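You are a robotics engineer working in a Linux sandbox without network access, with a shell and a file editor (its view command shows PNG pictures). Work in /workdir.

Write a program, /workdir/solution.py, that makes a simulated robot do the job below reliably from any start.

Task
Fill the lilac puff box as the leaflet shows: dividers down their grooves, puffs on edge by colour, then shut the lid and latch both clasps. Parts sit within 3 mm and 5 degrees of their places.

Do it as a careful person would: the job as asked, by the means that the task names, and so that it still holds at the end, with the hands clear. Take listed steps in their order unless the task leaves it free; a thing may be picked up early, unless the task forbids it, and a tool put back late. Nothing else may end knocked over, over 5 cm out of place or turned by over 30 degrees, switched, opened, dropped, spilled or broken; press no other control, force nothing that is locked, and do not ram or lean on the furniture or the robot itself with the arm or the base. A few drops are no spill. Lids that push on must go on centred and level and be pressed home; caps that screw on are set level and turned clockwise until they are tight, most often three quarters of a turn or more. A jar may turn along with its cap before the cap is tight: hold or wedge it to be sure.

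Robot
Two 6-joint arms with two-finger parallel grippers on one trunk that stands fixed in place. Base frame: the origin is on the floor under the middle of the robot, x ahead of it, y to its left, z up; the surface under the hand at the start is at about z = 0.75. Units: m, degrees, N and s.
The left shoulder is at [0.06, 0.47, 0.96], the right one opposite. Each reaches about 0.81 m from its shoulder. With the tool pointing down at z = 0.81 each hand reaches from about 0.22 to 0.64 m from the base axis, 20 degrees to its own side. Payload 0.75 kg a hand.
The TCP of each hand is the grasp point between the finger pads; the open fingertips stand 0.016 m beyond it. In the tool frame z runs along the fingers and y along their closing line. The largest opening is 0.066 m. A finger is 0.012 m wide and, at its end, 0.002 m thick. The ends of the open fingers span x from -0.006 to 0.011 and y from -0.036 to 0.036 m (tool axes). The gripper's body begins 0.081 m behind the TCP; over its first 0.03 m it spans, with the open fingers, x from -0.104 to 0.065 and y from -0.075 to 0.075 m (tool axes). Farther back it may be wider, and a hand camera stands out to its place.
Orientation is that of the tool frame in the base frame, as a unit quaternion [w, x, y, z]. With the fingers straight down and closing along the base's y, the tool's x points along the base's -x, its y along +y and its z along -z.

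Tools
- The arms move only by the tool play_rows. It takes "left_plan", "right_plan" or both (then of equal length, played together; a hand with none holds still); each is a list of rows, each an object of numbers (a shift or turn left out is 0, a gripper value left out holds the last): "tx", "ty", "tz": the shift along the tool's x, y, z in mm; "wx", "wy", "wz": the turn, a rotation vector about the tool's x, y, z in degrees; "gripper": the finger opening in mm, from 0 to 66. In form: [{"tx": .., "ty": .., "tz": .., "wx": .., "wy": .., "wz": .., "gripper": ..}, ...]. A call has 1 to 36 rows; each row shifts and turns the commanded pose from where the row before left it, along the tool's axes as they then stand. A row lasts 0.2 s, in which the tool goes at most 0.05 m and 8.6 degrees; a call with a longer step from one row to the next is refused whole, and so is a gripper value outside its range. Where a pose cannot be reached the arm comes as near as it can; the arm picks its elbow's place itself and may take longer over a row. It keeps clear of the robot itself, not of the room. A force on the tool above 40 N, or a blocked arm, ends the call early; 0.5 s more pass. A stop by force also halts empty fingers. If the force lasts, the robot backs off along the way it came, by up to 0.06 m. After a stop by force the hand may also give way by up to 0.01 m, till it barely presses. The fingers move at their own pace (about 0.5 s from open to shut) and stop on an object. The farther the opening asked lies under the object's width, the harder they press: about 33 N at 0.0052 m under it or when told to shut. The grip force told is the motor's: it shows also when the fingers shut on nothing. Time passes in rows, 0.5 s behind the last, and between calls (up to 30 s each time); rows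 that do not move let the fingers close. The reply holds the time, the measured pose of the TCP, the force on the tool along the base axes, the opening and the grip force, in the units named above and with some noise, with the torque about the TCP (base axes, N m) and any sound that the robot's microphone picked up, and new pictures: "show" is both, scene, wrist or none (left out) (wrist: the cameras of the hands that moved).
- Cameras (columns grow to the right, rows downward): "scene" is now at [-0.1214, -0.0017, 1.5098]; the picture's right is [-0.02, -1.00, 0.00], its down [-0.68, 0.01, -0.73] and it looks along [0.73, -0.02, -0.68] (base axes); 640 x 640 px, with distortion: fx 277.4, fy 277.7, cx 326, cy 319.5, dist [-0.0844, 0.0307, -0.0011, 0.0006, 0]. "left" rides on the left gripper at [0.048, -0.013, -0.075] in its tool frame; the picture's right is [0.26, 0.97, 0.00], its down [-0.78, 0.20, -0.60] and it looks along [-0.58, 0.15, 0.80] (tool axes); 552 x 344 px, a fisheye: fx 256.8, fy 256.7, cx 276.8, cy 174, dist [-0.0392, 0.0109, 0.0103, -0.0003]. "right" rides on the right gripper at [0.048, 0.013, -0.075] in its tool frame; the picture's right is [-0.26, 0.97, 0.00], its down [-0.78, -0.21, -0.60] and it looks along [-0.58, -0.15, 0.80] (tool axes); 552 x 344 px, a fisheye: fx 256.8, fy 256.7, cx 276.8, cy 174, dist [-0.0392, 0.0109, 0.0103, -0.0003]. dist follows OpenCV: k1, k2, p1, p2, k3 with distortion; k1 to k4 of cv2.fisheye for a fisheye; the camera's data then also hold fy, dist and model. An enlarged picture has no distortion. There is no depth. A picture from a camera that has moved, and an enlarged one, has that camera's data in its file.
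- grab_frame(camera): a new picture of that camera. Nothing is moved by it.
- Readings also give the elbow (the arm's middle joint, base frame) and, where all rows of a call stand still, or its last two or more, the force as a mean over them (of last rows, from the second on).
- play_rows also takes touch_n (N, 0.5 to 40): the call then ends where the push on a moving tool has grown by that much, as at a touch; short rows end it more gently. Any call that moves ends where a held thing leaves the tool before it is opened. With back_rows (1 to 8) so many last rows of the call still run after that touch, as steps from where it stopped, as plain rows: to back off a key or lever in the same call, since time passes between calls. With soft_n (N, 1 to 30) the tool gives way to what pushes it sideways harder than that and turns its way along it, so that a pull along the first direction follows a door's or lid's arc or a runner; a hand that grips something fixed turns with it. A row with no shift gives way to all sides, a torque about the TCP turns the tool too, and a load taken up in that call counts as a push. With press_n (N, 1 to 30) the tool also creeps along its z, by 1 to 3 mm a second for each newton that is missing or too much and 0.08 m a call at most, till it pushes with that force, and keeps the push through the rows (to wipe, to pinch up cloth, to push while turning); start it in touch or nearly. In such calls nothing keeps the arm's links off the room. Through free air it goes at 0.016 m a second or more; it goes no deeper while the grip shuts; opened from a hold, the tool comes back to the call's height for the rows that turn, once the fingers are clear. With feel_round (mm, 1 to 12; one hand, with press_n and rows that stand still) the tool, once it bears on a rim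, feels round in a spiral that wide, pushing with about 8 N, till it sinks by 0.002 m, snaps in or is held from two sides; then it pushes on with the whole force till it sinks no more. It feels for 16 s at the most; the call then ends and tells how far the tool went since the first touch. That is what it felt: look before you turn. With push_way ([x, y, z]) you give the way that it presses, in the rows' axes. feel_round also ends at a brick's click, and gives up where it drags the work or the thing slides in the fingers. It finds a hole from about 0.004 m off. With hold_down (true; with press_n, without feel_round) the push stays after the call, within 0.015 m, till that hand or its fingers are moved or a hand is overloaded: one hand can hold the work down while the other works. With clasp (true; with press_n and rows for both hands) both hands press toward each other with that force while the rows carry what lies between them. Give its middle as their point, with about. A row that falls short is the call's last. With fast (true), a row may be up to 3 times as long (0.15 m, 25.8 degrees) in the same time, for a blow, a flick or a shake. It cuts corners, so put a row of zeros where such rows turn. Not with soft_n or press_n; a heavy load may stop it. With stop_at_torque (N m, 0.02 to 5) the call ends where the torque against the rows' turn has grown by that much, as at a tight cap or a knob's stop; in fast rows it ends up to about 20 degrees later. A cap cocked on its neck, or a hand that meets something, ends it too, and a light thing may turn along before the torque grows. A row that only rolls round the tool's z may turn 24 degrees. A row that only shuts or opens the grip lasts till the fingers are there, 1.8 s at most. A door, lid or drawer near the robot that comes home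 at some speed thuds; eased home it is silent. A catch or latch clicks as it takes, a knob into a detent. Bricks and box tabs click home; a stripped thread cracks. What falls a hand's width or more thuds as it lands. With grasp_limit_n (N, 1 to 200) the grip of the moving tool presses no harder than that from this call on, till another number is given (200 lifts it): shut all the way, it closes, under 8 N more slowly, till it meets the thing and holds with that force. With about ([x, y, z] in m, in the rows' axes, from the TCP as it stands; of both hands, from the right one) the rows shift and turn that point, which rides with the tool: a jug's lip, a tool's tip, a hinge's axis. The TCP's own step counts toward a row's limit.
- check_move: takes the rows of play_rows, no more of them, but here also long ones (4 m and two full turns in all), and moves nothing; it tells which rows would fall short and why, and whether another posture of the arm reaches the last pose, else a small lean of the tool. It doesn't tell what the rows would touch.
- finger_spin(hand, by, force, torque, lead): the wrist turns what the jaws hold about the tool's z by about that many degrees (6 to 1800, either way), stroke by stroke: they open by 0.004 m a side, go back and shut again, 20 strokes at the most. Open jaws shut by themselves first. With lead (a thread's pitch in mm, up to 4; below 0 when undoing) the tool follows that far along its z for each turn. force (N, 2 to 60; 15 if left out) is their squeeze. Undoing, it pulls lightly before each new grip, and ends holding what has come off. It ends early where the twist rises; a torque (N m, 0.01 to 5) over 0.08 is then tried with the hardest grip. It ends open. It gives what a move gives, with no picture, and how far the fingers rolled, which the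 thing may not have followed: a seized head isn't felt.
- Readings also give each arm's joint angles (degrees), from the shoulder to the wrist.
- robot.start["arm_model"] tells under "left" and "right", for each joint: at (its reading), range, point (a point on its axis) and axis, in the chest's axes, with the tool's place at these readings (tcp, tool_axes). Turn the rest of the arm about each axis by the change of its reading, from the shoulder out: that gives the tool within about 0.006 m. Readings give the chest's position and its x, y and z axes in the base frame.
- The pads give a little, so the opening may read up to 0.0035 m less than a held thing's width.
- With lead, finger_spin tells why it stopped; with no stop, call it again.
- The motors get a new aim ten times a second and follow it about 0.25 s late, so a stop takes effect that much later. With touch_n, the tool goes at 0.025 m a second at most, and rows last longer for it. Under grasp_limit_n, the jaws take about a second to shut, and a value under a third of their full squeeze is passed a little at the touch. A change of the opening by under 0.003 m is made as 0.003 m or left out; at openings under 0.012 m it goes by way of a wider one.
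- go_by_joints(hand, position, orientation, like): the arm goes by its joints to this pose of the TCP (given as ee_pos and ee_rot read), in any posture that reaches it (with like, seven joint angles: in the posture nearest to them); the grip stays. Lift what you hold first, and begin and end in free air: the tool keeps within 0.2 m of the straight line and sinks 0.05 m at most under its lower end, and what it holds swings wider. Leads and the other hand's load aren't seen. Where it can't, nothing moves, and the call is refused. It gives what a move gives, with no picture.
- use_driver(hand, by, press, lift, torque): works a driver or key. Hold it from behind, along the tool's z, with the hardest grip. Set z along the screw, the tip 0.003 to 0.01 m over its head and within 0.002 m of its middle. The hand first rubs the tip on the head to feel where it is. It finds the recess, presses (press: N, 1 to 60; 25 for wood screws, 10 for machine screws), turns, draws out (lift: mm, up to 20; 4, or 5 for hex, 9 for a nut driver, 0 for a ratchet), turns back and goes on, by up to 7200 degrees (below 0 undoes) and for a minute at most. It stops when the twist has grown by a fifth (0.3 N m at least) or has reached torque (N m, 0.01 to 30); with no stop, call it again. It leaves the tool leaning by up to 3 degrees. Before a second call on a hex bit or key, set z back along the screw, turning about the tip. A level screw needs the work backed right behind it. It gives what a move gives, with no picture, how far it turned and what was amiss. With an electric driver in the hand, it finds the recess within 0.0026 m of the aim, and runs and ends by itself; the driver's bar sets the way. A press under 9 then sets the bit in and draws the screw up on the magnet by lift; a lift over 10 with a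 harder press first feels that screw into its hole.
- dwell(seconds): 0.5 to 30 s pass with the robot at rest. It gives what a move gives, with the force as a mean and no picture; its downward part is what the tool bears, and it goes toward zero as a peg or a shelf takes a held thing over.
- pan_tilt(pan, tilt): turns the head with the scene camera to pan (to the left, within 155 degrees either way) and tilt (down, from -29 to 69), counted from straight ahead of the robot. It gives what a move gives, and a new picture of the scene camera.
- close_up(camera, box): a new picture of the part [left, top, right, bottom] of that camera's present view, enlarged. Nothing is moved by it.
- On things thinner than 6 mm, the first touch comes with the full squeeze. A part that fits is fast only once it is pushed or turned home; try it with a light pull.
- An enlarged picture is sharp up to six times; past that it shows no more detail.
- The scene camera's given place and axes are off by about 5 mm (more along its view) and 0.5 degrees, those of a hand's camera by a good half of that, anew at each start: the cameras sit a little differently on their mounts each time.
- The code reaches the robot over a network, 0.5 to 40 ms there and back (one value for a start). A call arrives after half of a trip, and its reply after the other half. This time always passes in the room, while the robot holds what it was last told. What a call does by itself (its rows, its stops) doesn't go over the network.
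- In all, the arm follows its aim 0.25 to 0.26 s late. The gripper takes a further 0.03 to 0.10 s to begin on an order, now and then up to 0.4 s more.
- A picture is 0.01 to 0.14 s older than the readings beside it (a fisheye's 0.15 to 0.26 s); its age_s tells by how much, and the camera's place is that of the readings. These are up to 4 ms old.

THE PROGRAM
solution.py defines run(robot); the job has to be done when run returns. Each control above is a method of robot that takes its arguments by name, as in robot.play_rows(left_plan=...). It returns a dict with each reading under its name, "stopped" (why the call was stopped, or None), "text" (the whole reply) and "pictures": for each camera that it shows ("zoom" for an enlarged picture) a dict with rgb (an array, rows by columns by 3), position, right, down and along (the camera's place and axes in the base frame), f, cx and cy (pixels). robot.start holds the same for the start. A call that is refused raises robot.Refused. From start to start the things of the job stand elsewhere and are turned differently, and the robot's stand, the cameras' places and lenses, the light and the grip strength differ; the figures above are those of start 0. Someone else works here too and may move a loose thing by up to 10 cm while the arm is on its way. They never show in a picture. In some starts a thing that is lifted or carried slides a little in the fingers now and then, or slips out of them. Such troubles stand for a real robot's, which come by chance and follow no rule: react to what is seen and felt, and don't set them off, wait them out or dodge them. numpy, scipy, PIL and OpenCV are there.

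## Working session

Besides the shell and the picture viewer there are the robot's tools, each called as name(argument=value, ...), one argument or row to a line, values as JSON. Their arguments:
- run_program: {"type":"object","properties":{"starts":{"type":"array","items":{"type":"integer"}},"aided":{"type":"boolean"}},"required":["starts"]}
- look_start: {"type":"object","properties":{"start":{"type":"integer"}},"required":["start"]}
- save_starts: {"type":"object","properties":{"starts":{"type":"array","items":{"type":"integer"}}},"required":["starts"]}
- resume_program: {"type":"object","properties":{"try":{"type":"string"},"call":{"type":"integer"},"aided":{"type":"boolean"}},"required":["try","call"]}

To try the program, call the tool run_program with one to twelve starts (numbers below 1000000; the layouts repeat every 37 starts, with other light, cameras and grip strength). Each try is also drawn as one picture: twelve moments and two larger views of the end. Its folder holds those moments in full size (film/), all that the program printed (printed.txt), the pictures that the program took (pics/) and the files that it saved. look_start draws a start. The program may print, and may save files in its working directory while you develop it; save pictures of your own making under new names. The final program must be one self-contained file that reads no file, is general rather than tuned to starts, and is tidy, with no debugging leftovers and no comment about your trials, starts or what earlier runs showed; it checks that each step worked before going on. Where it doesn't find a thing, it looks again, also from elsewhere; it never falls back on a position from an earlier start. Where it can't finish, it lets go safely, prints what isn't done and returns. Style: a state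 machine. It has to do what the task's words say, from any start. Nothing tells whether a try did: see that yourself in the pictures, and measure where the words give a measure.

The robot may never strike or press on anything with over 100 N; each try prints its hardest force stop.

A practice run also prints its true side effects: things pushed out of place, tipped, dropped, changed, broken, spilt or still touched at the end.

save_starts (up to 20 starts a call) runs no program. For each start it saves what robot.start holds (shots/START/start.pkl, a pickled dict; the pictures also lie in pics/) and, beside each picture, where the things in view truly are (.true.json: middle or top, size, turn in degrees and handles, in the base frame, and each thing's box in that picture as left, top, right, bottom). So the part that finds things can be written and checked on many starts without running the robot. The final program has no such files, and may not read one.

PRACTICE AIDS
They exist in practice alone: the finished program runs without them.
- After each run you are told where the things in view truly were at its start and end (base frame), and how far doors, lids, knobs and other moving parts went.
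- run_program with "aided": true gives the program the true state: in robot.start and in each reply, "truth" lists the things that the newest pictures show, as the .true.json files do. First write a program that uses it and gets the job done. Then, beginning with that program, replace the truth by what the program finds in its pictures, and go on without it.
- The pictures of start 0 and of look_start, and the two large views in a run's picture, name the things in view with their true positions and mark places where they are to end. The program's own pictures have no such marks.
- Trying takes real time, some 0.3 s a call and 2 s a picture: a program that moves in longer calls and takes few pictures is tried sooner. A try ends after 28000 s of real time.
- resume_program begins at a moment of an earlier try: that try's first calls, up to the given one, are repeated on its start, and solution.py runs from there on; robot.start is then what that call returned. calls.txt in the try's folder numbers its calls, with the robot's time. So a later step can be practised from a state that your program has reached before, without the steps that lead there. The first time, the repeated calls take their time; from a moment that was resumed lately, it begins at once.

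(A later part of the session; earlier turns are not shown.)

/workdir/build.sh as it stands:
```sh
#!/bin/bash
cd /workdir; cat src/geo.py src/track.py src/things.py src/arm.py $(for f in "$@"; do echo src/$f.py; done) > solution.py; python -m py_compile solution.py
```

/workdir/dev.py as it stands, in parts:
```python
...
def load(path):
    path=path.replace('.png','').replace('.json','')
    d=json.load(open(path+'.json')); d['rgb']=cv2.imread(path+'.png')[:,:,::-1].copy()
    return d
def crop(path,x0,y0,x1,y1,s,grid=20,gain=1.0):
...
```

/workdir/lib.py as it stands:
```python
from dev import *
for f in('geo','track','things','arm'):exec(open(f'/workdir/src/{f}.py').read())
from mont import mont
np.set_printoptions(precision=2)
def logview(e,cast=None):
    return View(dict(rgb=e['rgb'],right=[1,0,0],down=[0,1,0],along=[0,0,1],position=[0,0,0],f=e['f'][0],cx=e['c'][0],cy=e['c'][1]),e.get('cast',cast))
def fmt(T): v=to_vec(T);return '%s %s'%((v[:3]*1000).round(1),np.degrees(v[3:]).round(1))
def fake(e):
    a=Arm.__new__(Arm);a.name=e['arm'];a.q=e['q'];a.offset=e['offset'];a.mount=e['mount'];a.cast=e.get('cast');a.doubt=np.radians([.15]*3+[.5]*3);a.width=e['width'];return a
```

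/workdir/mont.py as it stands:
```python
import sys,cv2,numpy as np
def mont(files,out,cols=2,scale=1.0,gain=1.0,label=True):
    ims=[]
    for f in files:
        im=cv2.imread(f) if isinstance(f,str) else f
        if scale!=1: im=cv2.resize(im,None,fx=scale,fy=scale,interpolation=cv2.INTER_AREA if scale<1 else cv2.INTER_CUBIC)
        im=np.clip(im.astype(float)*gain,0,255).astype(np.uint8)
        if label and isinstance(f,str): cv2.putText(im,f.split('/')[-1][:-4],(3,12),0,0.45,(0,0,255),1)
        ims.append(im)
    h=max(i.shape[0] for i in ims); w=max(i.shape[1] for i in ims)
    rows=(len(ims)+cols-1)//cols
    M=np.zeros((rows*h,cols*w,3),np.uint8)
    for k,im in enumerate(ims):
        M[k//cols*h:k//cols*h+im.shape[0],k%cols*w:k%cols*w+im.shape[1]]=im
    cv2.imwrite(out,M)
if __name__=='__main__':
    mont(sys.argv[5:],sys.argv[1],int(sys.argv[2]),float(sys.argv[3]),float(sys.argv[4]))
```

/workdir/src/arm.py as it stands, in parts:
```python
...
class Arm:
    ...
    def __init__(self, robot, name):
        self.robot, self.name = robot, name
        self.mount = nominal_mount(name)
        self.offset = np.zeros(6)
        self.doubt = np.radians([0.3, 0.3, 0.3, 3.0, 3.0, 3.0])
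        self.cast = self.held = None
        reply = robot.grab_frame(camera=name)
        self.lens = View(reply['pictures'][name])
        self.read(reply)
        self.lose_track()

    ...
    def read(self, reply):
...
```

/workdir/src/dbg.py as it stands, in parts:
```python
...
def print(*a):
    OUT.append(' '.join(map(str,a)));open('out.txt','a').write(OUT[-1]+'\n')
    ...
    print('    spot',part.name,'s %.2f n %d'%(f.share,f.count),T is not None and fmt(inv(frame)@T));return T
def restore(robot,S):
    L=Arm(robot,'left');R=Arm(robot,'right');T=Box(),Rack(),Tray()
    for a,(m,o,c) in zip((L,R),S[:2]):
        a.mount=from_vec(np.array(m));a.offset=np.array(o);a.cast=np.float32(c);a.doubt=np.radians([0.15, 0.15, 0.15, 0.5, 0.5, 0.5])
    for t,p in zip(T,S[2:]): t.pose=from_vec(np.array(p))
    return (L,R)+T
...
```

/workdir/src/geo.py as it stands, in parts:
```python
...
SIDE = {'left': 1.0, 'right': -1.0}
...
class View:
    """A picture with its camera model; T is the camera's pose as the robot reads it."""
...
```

resume_program(
  try="010_start0",
  call=201,
)

```text
start 0: the program crashed; ended at 264 s after 1 calls; force stops 1, the hardest at 44 N; side effects: none; picture: runs/013_start0/film.png
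truly, at the start (base frame, m): lilac puff box middle [0.388, 0.049, 0.779], turned -95.0 degrees; divider middle [0.305, 0.407, 0.785], turned -95.0 degrees; divider middle [0.302, 0.369, 0.785], turned -95.0 degrees; divider middle [0.299, 0.331, 0.785], turned -95.0 degrees; divider middle [0.295, 0.293, 0.785], turned -95.0 degrees; divider middle [0.292, 0.255, 0.785], turned -95.0 degrees; brown cushion puff middle [0.38, -0.189, 0.785], turned 18.0 degrees; brown cushion puff middle [0.504, -0.313, 0.785], turned 18.0 degrees; purple cushion puff middle [0.336, -0.312, 0.785], turned 18.0 degrees; purple cushion puff middle [0.473, -0.214, 0.785], turned 18.0 degrees; pink cushion puff middle [0.428, -0.338, 0.785], turned 18.0 degrees; pink cushion puff middle [0.304, -0.213, 0.785], turned 18.0 degrees; yellow cushion puff middle [0.396, -0.238, 0.785], turned 18.0 degrees; yellow cushion puff middle [0.488, -0.264, 0.785], turned 18.0 degrees; green cushion puff middle [0.32, -0.263, 0.785], turned 18.0 degrees; green cushion puff middle [0.412, -0.288, 0.785], turned 18.0 degrees
truly, at the end (base frame, m): lilac puff box middle [0.392, 0.038, 0.779], turned -95.0 degrees; divider middle [0.402, 0.125, 0.781], turned -95.0 degrees; divider middle [0.399, 0.082, 0.781], turned -95.0 degrees; divider middle [0.395, 0.038, 0.781], turned -95.0 degrees; divider middle [0.39, -0.006, 0.781], turned -95.0 degrees; divider middle [0.387, -0.05, 0.781], turned -95.0 degrees; brown cushion puff middle [0.38, -0.189, 0.785], turned 18.0 degrees; brown cushion puff middle [0.504, -0.313, 0.785], turned 18.0 degrees; purple cushion puff middle [0.336, -0.312, 0.785], turned 18.0 degrees; purple cushion puff middle [0.473, -0.214, 0.785], turned 18.0 degrees; pink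 cushion puff middle [0.428, -0.338, 0.785], turned 18.0 degrees; pink cushion puff middle [0.304, -0.213, 0.785], turned 18.0 degrees; yellow cushion puff middle [0.396, -0.238, 0.785], turned 18.0 degrees; yellow cushion puff middle [0.488, -0.264, 0.785], turned 18.0 degrees; green cushion puff middle [0.32, -0.263, 0.785], turned 18.0 degrees; green cushion puff middle [0.412, -0.288, 0.785], turned 18.0 degrees
Traceback (most recent call last):
  File "solution.py", line 872, in run
    try: main(robot)
         ~~~~^^^^^^^
  File "solution.py", line 927, in main
    L,R,box,rack,tray=restore(robot,S)
                      ~~~~~~~^^^^^^^^^
  File "solution.py", line 887, in restore
    L=Arm(robot,'left');R=Arm(robot,'right');T=Box(),Rack(),Tray()
  File "solution.py", line 675, in __init__
    self.read(reply)
    ~~~~~~~~~^^^^^^^
  File "solution.py", line 696, in read
    self.width = reply[n + '_gripper_width']
                 ~~~~~^^^^^^^^^^^^^^^^^^^^^^
KeyError: 'left_gripper_width'
```

```bash
cd /workdir && python - <<'E'
s=open('src/arm.py').read()
s=s.replace('''        reply = robot.grab_frame(camera=name)
        self.lens = View(reply['pictures'][name])
        self.read(reply)
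''','''        self.lens = View(robot.start['pictures'][name])
        self.read(robot.start)
''')
open('src/arm.py','w').write(s)
s=open('src/dbg.py').read()
s=s.replace('''def restore(robot,S):
''','''def restore(robot,S):
    robot.start=dict(robot.dwell(seconds=0.5),pictures={n:robot.grab_frame(camera=n)['pictures'][n] for n in SIDE})
''')
open('src/dbg.py','w').write(s)
E
./build.sh dbg x3
```

```text
(no output)
```

resume_program(
  try="010_start0",
  call=201,
)

```text
start 0: the program ran to its end; ended at 374 s after 94 calls; force stops 0; side effects: none; picture: runs/014_start0/film.png
truly, at the start (base frame, m): lilac puff box middle [0.388, 0.049, 0.779], turned -95.0 degrees; divider middle [0.305, 0.407, 0.785], turned -95.0 degrees; divider middle [0.302, 0.369, 0.785], turned -95.0 degrees; divider middle [0.299, 0.331, 0.785], turned -95.0 degrees; divider middle [0.295, 0.293, 0.785], turned -95.0 degrees; divider middle [0.292, 0.255, 0.785], turned -95.0 degrees; brown cushion puff middle [0.38, -0.189, 0.785], turned 18.0 degrees; brown cushion puff middle [0.504, -0.313, 0.785], turned 18.0 degrees; purple cushion puff middle [0.336, -0.312, 0.785], turned 18.0 degrees; purple cushion puff middle [0.473, -0.214, 0.785], turned 18.0 degrees; pink cushion puff middle [0.428, -0.338, 0.785], turned 18.0 degrees; pink cushion puff middle [0.304, -0.213, 0.785], turned 18.0 degrees; yellow cushion puff middle [0.396, -0.238, 0.785], turned 18.0 degrees; yellow cushion puff middle [0.488, -0.264, 0.785], turned 18.0 degrees; green cushion puff middle [0.32, -0.263, 0.785], turned 18.0 degrees; green cushion puff middle [0.412, -0.288, 0.785], turned 18.0 degrees
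truly, at the end (base frame, m): lilac puff box middle [0.392, 0.038, 0.779], turned -95.0 degrees; divider middle [0.402, 0.125, 0.781], turned -95.0 degrees; divider middle [0.399, 0.082, 0.781], turned -95.0 degrees; divider middle [0.395, 0.038, 0.781], turned -95.0 degrees; divider middle [0.39, -0.006, 0.781], turned -95.0 degrees; divider middle [0.387, -0.05, 0.781], turned -95.0 degrees; brown cushion puff middle [0.398, 0.16, 0.781], turned -4.0 degrees; brown cushion puff middle [0.504, -0.313, 0.785], turned 18.0 degrees; purple cushion puff middle [0.336, -0.312, 0.785], turned 18.0 degrees; purple cushion puff middle [0.473, -0.214, 0.785], turned 18.0 degrees; pink cushion puff middle [0.428, -0.337, 0.785], turned 18.0 degrees; pink cushion puff middle [0.304, -0.213, 0.785], turned 18.0 degrees; yellow cushion puff middle [0.396, -0.238, 0.785], turned 18.0 degrees; yellow cushion puff middle [0.488, -0.264, 0.785], turned 18.0 degrees; green cushion puff middle [0.384, -0.014, 0.78], turned -5.0 degrees; green cushion puff middle [0.375, -0.034, 0.781], turned -5.0 degrees
```

```bash
cd /workdir; cat runs/014_start0/out.txt
```

```text
0 tray near ok s 0.74 n 126 b 0.23 moved [-0.  0. -0.] [ 0. -0.  0.] tip [-77.   25.3  84.7] [ -0.1 -14.7  -0.1]
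    spot green puff s 0.89 n 65 [0.4 0.3 0.4] [0.6 0.  0.3]
off 0.0018350099344298437
1 tray at ok s 0.71 n 99 b 0.18 moved [-0.  0. -0.] [-0.  0. -0.] tip [-81.4  26.5  51.7] [ -0.2 -14.5   0.1]
    spot green puff s 0.77 n 53 [0.3 0.3 0. ] [0.4 0.  0.3]
0.0115 11.0
held [ 7.1 -0.1 33.2] [ 0.1 14.9  0.3]
2 tray gripped ok s 0.67 n 81 b 0.15 moved [ 0. -0.  0.] [0. 0. 0.] tip [-81.   26.6  51.6] [  0.3 -14.9   0.2]
    held ok s 0.65 n 28 [ 6.6 -1.  33.2] [ 2.7 14.9  0.4] at [ 0.6 -0.3 -0.3] [-2.3  0.  -0.5]
3 lifted
    held NO s 0.38 n 17 [ 6.6 -1.  33.2] [ 2.7 14.9  0.4] at [-1.4 -0.7 74.2] [-2.3  0.3 -0.6]
0.0115
4 box high ok s 0.80 n 132 b 0.49 moved [-0.  0.  0.] [ 0. -0.  0.] tip [  1.8 -56.7 134.6] [  2.8 -15.8   0.9]
    held NO s 0.45 n 23 [ 6.6 -1.  33.2] [ 2.7 14.9  0.4] at [ 3.7 -0.3 86.6] [ 0.1 -0.9  0.5]
off 0.0019057291423417552
5 hover ok s 0.77 n 96 b 0.55 moved [-0.  0.  0.] [-0. -0.  0.] tip [ -1.8 -57.7 104.7] [  2.7 -15.   -0.1]
    held NO s 0.44 n 23 [ 6.6 -1.  33.2] [ 2.7 14.9  0.4] at [-0.2 -1.4 56.7] [ 0.1 -0.1 -0.5]
off 0.0028975310740451646 [1.14 1.07 3.07]
6 half ok s 0.77 n 72 b 0.41 moved [-0. -0.  0.] [-0.  0.  0.] tip [  0.5 -54.3  74.5] [  3.  -15.2   0.3]
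    held ok s 0.54 n 28 [ 4.2 -2.2 37. ] [ 3.8 14.9  0.3] at [ 5.5  1.  23.4] [-0.8 -0.3 -0.2]
off 0.0021008402346733477 [ 8.05 12.02 -3.06]
7 deep ok s 0.79 n 49 b 0.64 moved [ 0. -0.  0.] [-0.  0. -0.] tip [ -3.8 -53.9  61.9] [  4.  -15.    0.1]
    held ok s 0.67 n 34 [ 1.7 -1.6 40.5] [ 1.4 14.9 -0.2] at [4.5 2.6 8.1] [ 2.5 -0.1  0.6]
0.0115 0.0196 the tool's z of: [100.0, -240.0]
chest position: [0.0001, -0.0, 0.9599]
chest axes: [[1.0, 0.0, 0.0], [0.0, 1.0, 0.0], [0.0, 0.0, 1.0]]
head pan, tilt: [0.0, 52.0]
stops so far: 1, the hardest at 44 N
8 released ok s 0.81 n 58 b 0.56 moved [0. 0. 0.] [ 0. -0. -0.] tip [ -3.8 -53.2  62.3] [  3.8 -14.9   0.1]
    spot green puff s 0.91 n 67 [-2.8  3.3 -8.8] [-0.1  0.  -0.3]
9 after ok s 0.85 n 115 b 0.54 moved [-0.  0. -0.] [-0.  0.  0.] tip [ -3.8 -55.5 112.1] [  3.9 -15.3   0.1]
    spot green puff s 0.92 n 72 [-4.   3.  -6.5] [ 0.4  0.  -0. ]
10 tray near ok s 0.66 n 74 b 0.24 moved [0. 0. 0.] [ 0. -0. -0.] tip [ -5.6 -28.6  85.3] [ -0.2 -14.4  -0.6]
    spot green puff s 0.86 n 66 [-0.3  0.3 -0.2] [0.7 0.  0.3]
off 0.0008183652397441422
11 tray at ok s 0.72 n 63 b 0.25 moved [ 0.  0. -0.] [ 0. -0. -0.] tip [ -0.5 -25.7  52.2] [  0.3 -14.   -0.4]
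    spot green puff s 0.79 n 59 [-0.3  0.2 -0.7] [0.7 0.  0. ]
0.0124 8.8
held [ 7.2 -0.  32.2] [ 0.1 14.  -0.1]
12 tray gripped ok s 0.52 n 46 b 0.25 moved [0. 0. 0.] [ 0.  0. -0.] tip [ -0.3 -25.5  51.5] [  0.2 -14.1  -0.1]
    held ok s 0.67 n 39 [ 2.7 -0.9 37.9] [ 0.6 14.  -0.3] at [ 5.9 -0.3 -4.1] [-0.5 -0.1  0.1]
13 lifted
    held ok s 0.64 n 34 [ 2.  -1.8 39.8] [ 2.  14.   0.5] at [ 6.7 -0.4 68.5] [-1.7  0.  -0.9]
0.0113
14 box high ok s 0.75 n 121 b 0.73 moved [-0.  0. -0.] [ 0. -0.  0.] tip [ -1.8 -67.5 139.3] [  2.7 -15.    1.9]
    held ok s 0.70 n 37 [ 1.  -2.  41.1] [ 2.  14.   0.3] at [ 7.3  7.3 85.1] [ 0.5 -1.   1.7]
off 0.0021717997351423227
15 hover ok s 0.80 n 102 b 0.71 moved [-0.  0.  0.] [ 0.  0. -0.] tip [ -8.5 -74.  113.7] [  2.4 -14.7   0.2]
    held ok s 0.71 n 37 [ 1.1 -2.  41.5] [ 1.8 14.   0.3] at [ 0.5  0.5 59.1] [ 0.6 -0.7 -0.1]
off 0.001758239625178602 [-0.53 -0.12  2.49]
16 half ok s 0.71 n 66 b 0.58 moved [ 0.  0. -0.] [-0.  0.  0.] tip [ -9.1 -74.   81.8] [  2.  -14.2   0.1]
    held ok s 0.70 n 37 [ 0.1 -2.2 43.1] [ 1.6 14.   0.1] at [ 1.   0.2 25.8] [ 0.4 -0.2  0. ]
off 0.001750885256741532 [1.57 1.15 3.04]
17 deep ok s 0.80 n 51 b 0.61 moved [ 0. -0.  0.] [ 0. -0. -0.] tip [-10.2 -75.4  64.9] [  1.2 -14.1   0. ]
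    held ok s 0.84 n 36 [-0.2 -2.3 43.2] [ 1.8 14.   0.2] at [ 0.1 -1.6  8.9] [-0.5 -0.  -0.2]
0.0113 0.0193 the tool's z of: [100.0, -240.0]
chest position: [0.0001, -0.0, 0.9599]
chest axes: [[1.0, 0.0, 0.0], [0.0, 1.0, 0.0], [0.0, 0.0, 1.0]]
head pan, tilt: [0.0, 52.0]
stops so far: 1, the hardest at 44 N
18 released ok s 0.76 n 53 b 0.78 moved [-0.  0.  0.] [ 0. -0.  0.] tip [ -9.2 -72.8  65.5] [  1.9 -14.4   0.2]
    spot green puff s 0.95 n 52 [-6.8  1.8 -5.4] [-0.7  0.   0.3]
19 after ok s 0.83 n 106 b 0.67 moved [-0. -0. -0.] [-0.  0. -0.] tip [-11.2 -72.6 115.2] [  2.1 -14.1   0.3]
    spot green puff s 0.65 n 39 [-7.8  1.8 -1.4] [-0.3 -0.   0.8]
20 tray near ok s 0.74 n 73 b 0.46 moved [-0. -0.  0.] [-0.  0.  0.] tip [-4.9 78.1 89. ] [-0.3 -0.  -0.6]
    spot brown puff s 0.95 n 73 [-0.1 -0.1 -2. ] [0.3 0.  0.1]
off 0.0010617513101594334
21 tray at ok s 0.80 n 57 b 0.41 moved [-0. -0. -0.] [-0.  0. -0.] tip [ 0.9 77.7 51.3] [-0.3  1.3  0. ]
    spot brown puff s 0.72 n 50 [-0.6 -0.1 -2.3] [0.2 0.  0.1]
0.012 11.6
held [ 3.8 -0.5 32.7] [-0.2 -1.3 -0.3]
22 tray gripped ok s 0.68 n 45 b 0.39 moved [0. 0. 0.] [ 0. -0.  0.] tip [ 1.9 78.7 52.1] [-0.2  1.7  0. ]
    held ok s 0.68 n 34 [ 4.2 -0.8 35.6] [ 1.3 -1.3  0.2] at [ 1.  -0.2 -2.1] [-1.5  0.4 -0.1]
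23 lifted
    held ok s 0.55 n 26 [ 4.3 -0.5 35.3] [ 0.7 -1.3  0.2] at [ 0.2  0.8 74.8] [-0.6  0.3 -0.1]
0.0115
off 0.0046666188209525585
24 offered
    held ok s 0.55 n 27 [ 3.8 -2.1 36.3] [ 4.2 -1.3  0.2] at [ 1.4 -6.1 -2.6] [ -3.3 -79.   -3.3]
25 meet
    spot brown puff s 0.54 n 32 [ -5.1   7.5 -27. ] [ 2.3 -0.   1.6]
26 meet
    spot brown puff s 0.46 n 30 [0.3 1.3 0.3] [-2.5 -0.   0.3]
None clock: 348.8
left_ee_pos: [0.3085, 0.0751, 0.9781]
left_ee_rot: [-0.194, -0.293, 0.934, -0.065]
left_force: [8.4, -8.6, 0.9]
left_mean force: [8.07, -8.59, 0.79]
left_ft_torque: [0.17, 0.03, 0.03]
left_gripper_width: 0.0322
left_gripper_force: 0.1
left_joint angles: [48.0, 23.1, 0.0, 76.8, 23.7, 83.3, 79.3]
left_elbow: [0.1749, 0.3422, 1.213]
right_ee_pos: [0.2705, 0.0411, 0.9825]
right_ee_rot: [0.588, -0.253, 0.744, 0.19]
right_force: [-0.5, -0.2, 2.8]
right_mean force: [-0.29, -0.22, 2.41]
right_ft_torque: [-0.04, -0.06, -0.11]
right_gripper_width: 0.0115
right_gripper_force: 9.9
right_joint angles: [82.1, 21.4, 0.0, 107.3, -109.3, 47.1, 129.8]
right_elbow: [0.083, -0.3063, 1.2169]
left joints allow a turn about the tool's z of: [250.0, -90.0]
chest position: [0.0001, -0.0, 0.9599]
chest axes: [[1.0, 0.0, 0.0], [0.0, 1.0, 0.0], [0.0, 0.0, 1.0]]
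head pan, tilt: [0.0, 52.0]
stops so far: 1, the hardest at 44 N 0.0009362300487586591
27 meet
    spot brown puff s 0.68 n 38 [-0.9 -1.4 -0.5] [-0.1  0.  -0.7]
0.0103 [ 6.13 -6.59 -0.15] [0.1  1.76 2.46]
28 taken
    held NO s 0.21 n 8 [ 3.9 -2.1 34.2] [-0.2  0.1  0.4] at [ -6.3   2.4 -29.8] [-0.6 25.1  1.2]
29 box high ok s 0.88 n 67 b 1.11 moved [0. 0. 0.] [-0.  0. -0.] tip [ -0.5 127.  138.2] [-0.2  0.3  0.9]
    held NO s 0.19 n 6 [ 3.9 -2.1 34.2] [-0.2  0.1  0.4] at [-0.7  5.3 89.4] [-0.   0.4  0.5]
off 0.000844836994327123
30 hover ok s 0.81 n 57 b 1.00 moved [ 0. -0.  0.] [-0. -0.  0.] tip [  0.7 121.4 107.1] [-0.1 -0.4  0.7]
    held NO s 0.19 n 6 [ 3.9 -2.1 34.2] [-0.2  0.1  0.4] at [ 0.7 -0.3 58.3] [ 0.2 -0.3  0.3]
off 0.0011798663572222716 [ 0.8  -1.34  2.7 ]
31 half ok s 0.77 n 34 b 0.63 moved [-0.  0.  0.] [0. 0. 0.] tip [  0.8 121.3  74.2] [-0.2  0.1  0.1]
    held NO s 0.18 n 6 [ 3.9 -2.1 34.2] [-0.2  0.1  0.4] at [ 0.6 -0.4 25.4] [ 0.   0.2 -0.3]
off 0.0010921121731304903 [ 1.28 -0.4   2.74]
32 deep NO s 0.86 n 24 b 0.62 moved [-0.1 -0.1 -0.1] [ 0.  -0.1 -0.2] tip [  0.1 122.2  58.3] [-0.  -0.   0.3]
    held NO s 0.18 n 6 [ 3.9 -2.1 34.2] [-0.2  0.1  0.4] at [0.  0.5 9.5] [ 0.2  0.1 -0.1]
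0.0108 0.0189 the tool's z of: [210.0, -140.0]
chest position: [0.0001, -0.0, 0.9599]
chest axes: [[1.0, 0.0, 0.0], [0.0, 1.0, 0.0], [0.0, 0.0, 1.0]]
head pan, tilt: [0.0, 52.0]
stops so far: 1, the hardest at 44 N
33 released ok s 1.00 n 36 b 0.56 moved [0. 0. 0.] [0. 0. 0.] tip [ -0.3 122.3  58.5] [-0.   0.1  0.5]
    spot brown puff s 0.71 n 40 [-5.   3.1 -2.6] [2.2 0.  0. ]
34 after ok s 0.94 n 66 b 0.85 moved [-0. -0. -0.] [ 0. -0.  0.] tip [ -0.9 122.3 109.4] [-0.1 -0.1  0.4]
    spot brown puff s 1.00 n 62 [-7.   3.2 -2.9] [1.1 0.  1. ]
S= [[[0.04797, -0.01175, -0.07261, -0.54399, -0.41771, 1.26581], [0.00413, 0.00246, -0.00081, -0.02135, -0.00721, -0.02841], [163.1, 156.8, 149.4]], [[0.04909, 0.01126, -0.07577, -0.44713, -0.584, 1.75911], [0.00018, -9e-05, -0.00172, 0.00513, 0.03553, 0.01848], [124.3, 125.7, 120.9]], [0.39432, 0.03482, 0.75, 0.0, 0.0, -0.09328], [0.30182, 0.32354, 0.75, 0.0, 0.0, -0.07415], [0.39598, -0.26739, 0.75, 0.0, 0.0, 0.29368]]
```

```bash
cd /workdir && d=runs/014_start0; python mont.py v/a.png 4 0.62 1 $d/d00{0,1,2,3,4,5,6,7,8,9}.png $d/d01{7,9}.png; python -c "
import cv2;print(cv2.imread('runs/014_start0/d000.png').shape)"
```

```text
(552, 552, 3)
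```

View /workdir/v/a.png

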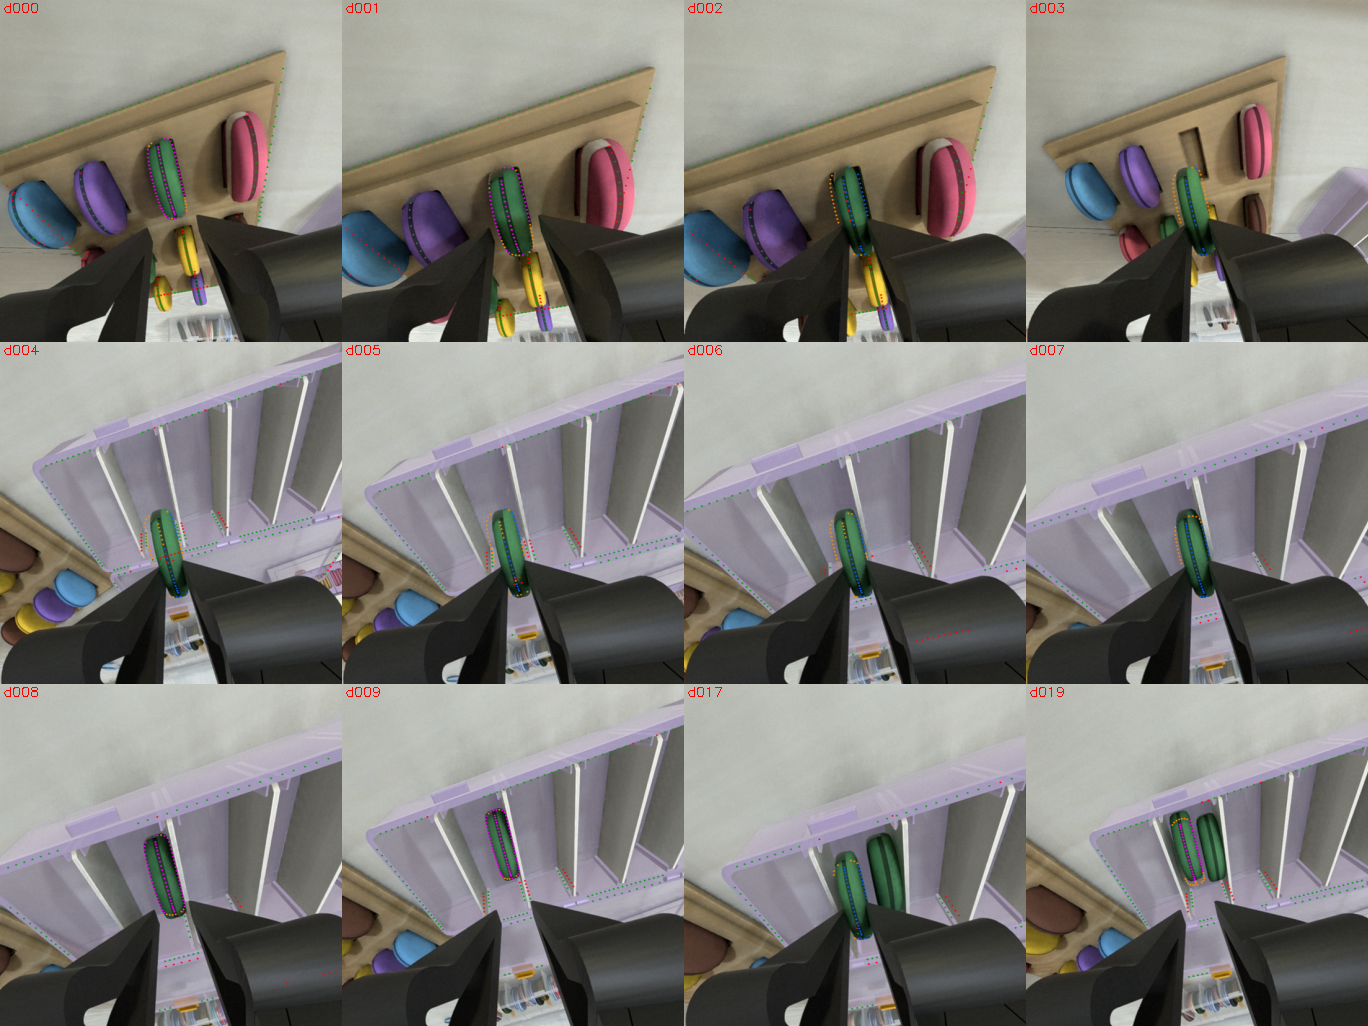

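```bash
cd /workdir && d=runs/014_start0; ls $d/pics | grep png | tr '\n' ' ' | cut -c1-1500; python mont.py v/a.png 4 0.62 1 $d/d02{3,4,5,6,7,8,9}.png $d/d03{2,3,4}.png
```

```text
236_zoom.png 238_left.png 239_right.png 242_zoom.png 245_zoom.png 247_zoom.png 249_zoom.png 252_zoom.png 254_zoom.png 256_zoom.png 261_zoom.png 263_zoom.png 265_zoom.png 269_zoom.png 271_zoom.png 273_zoom.png 275_zoom.png 277_zoom.png 279_zoom.png 282_zoom.png 287_zoom.png 289_zoom.png 291_zoom.png 294_zoom.png 300_zoom.png 302_zoom.png 304_zoom.png 307_zoom.png 309_scene.png 310_zoom.png 312_zoom.png 314_zoom.png 315_zoom.png 319_zoom.png 322_zoom.png 325_zoom.png 327_zoom.png 331_zoom.png 333_zoom.png 335_zoom.png 
```

View /workdir/v/a.png

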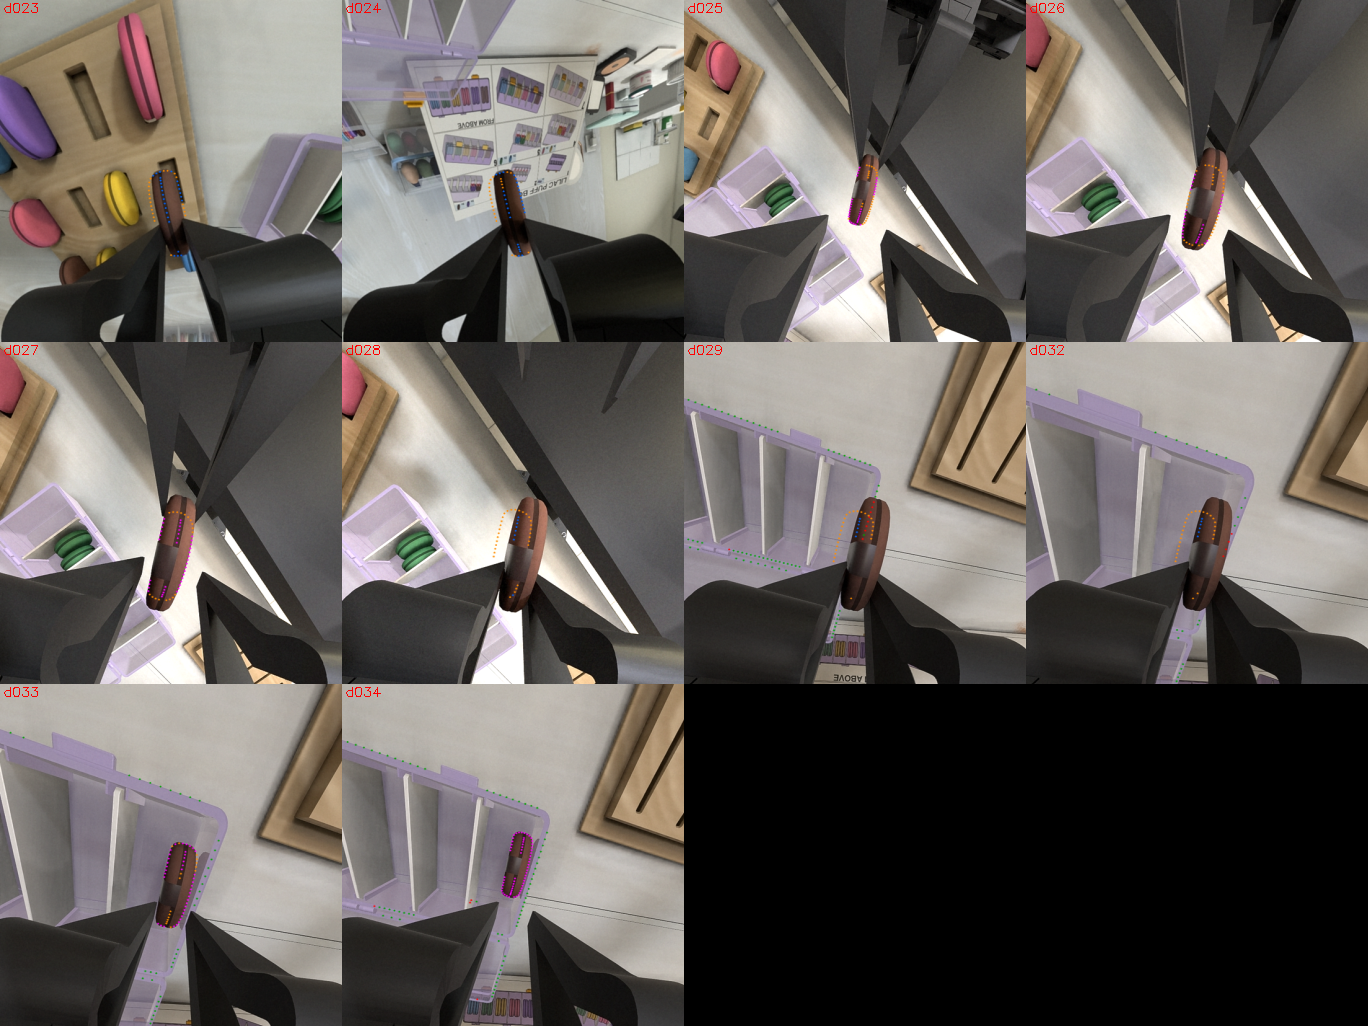

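```bash
cd /workdir
python - <<'E'
from lib import *
G=pickle.load(open('runs/014_start0/log.pkl','rb'))
ims=[]
for i,(x,y) in ((1,(270,340)),(3,(265,340)),(7,(270,340)),(9,(255,260)),(19,(285,265)),(27,(270,340)),(29,(285,340)),(25,(290,310))):
    ims.append(crop(G[i]['rgb'][:,:,::-1].copy(),x-55,y-105,x+55,y+105,3,0,1.5))
cv2.imwrite('v/a.png',np.vstack([np.hstack(ims[:4]),np.hstack(ims[4:])]))
E
```

```text
(no output)
```

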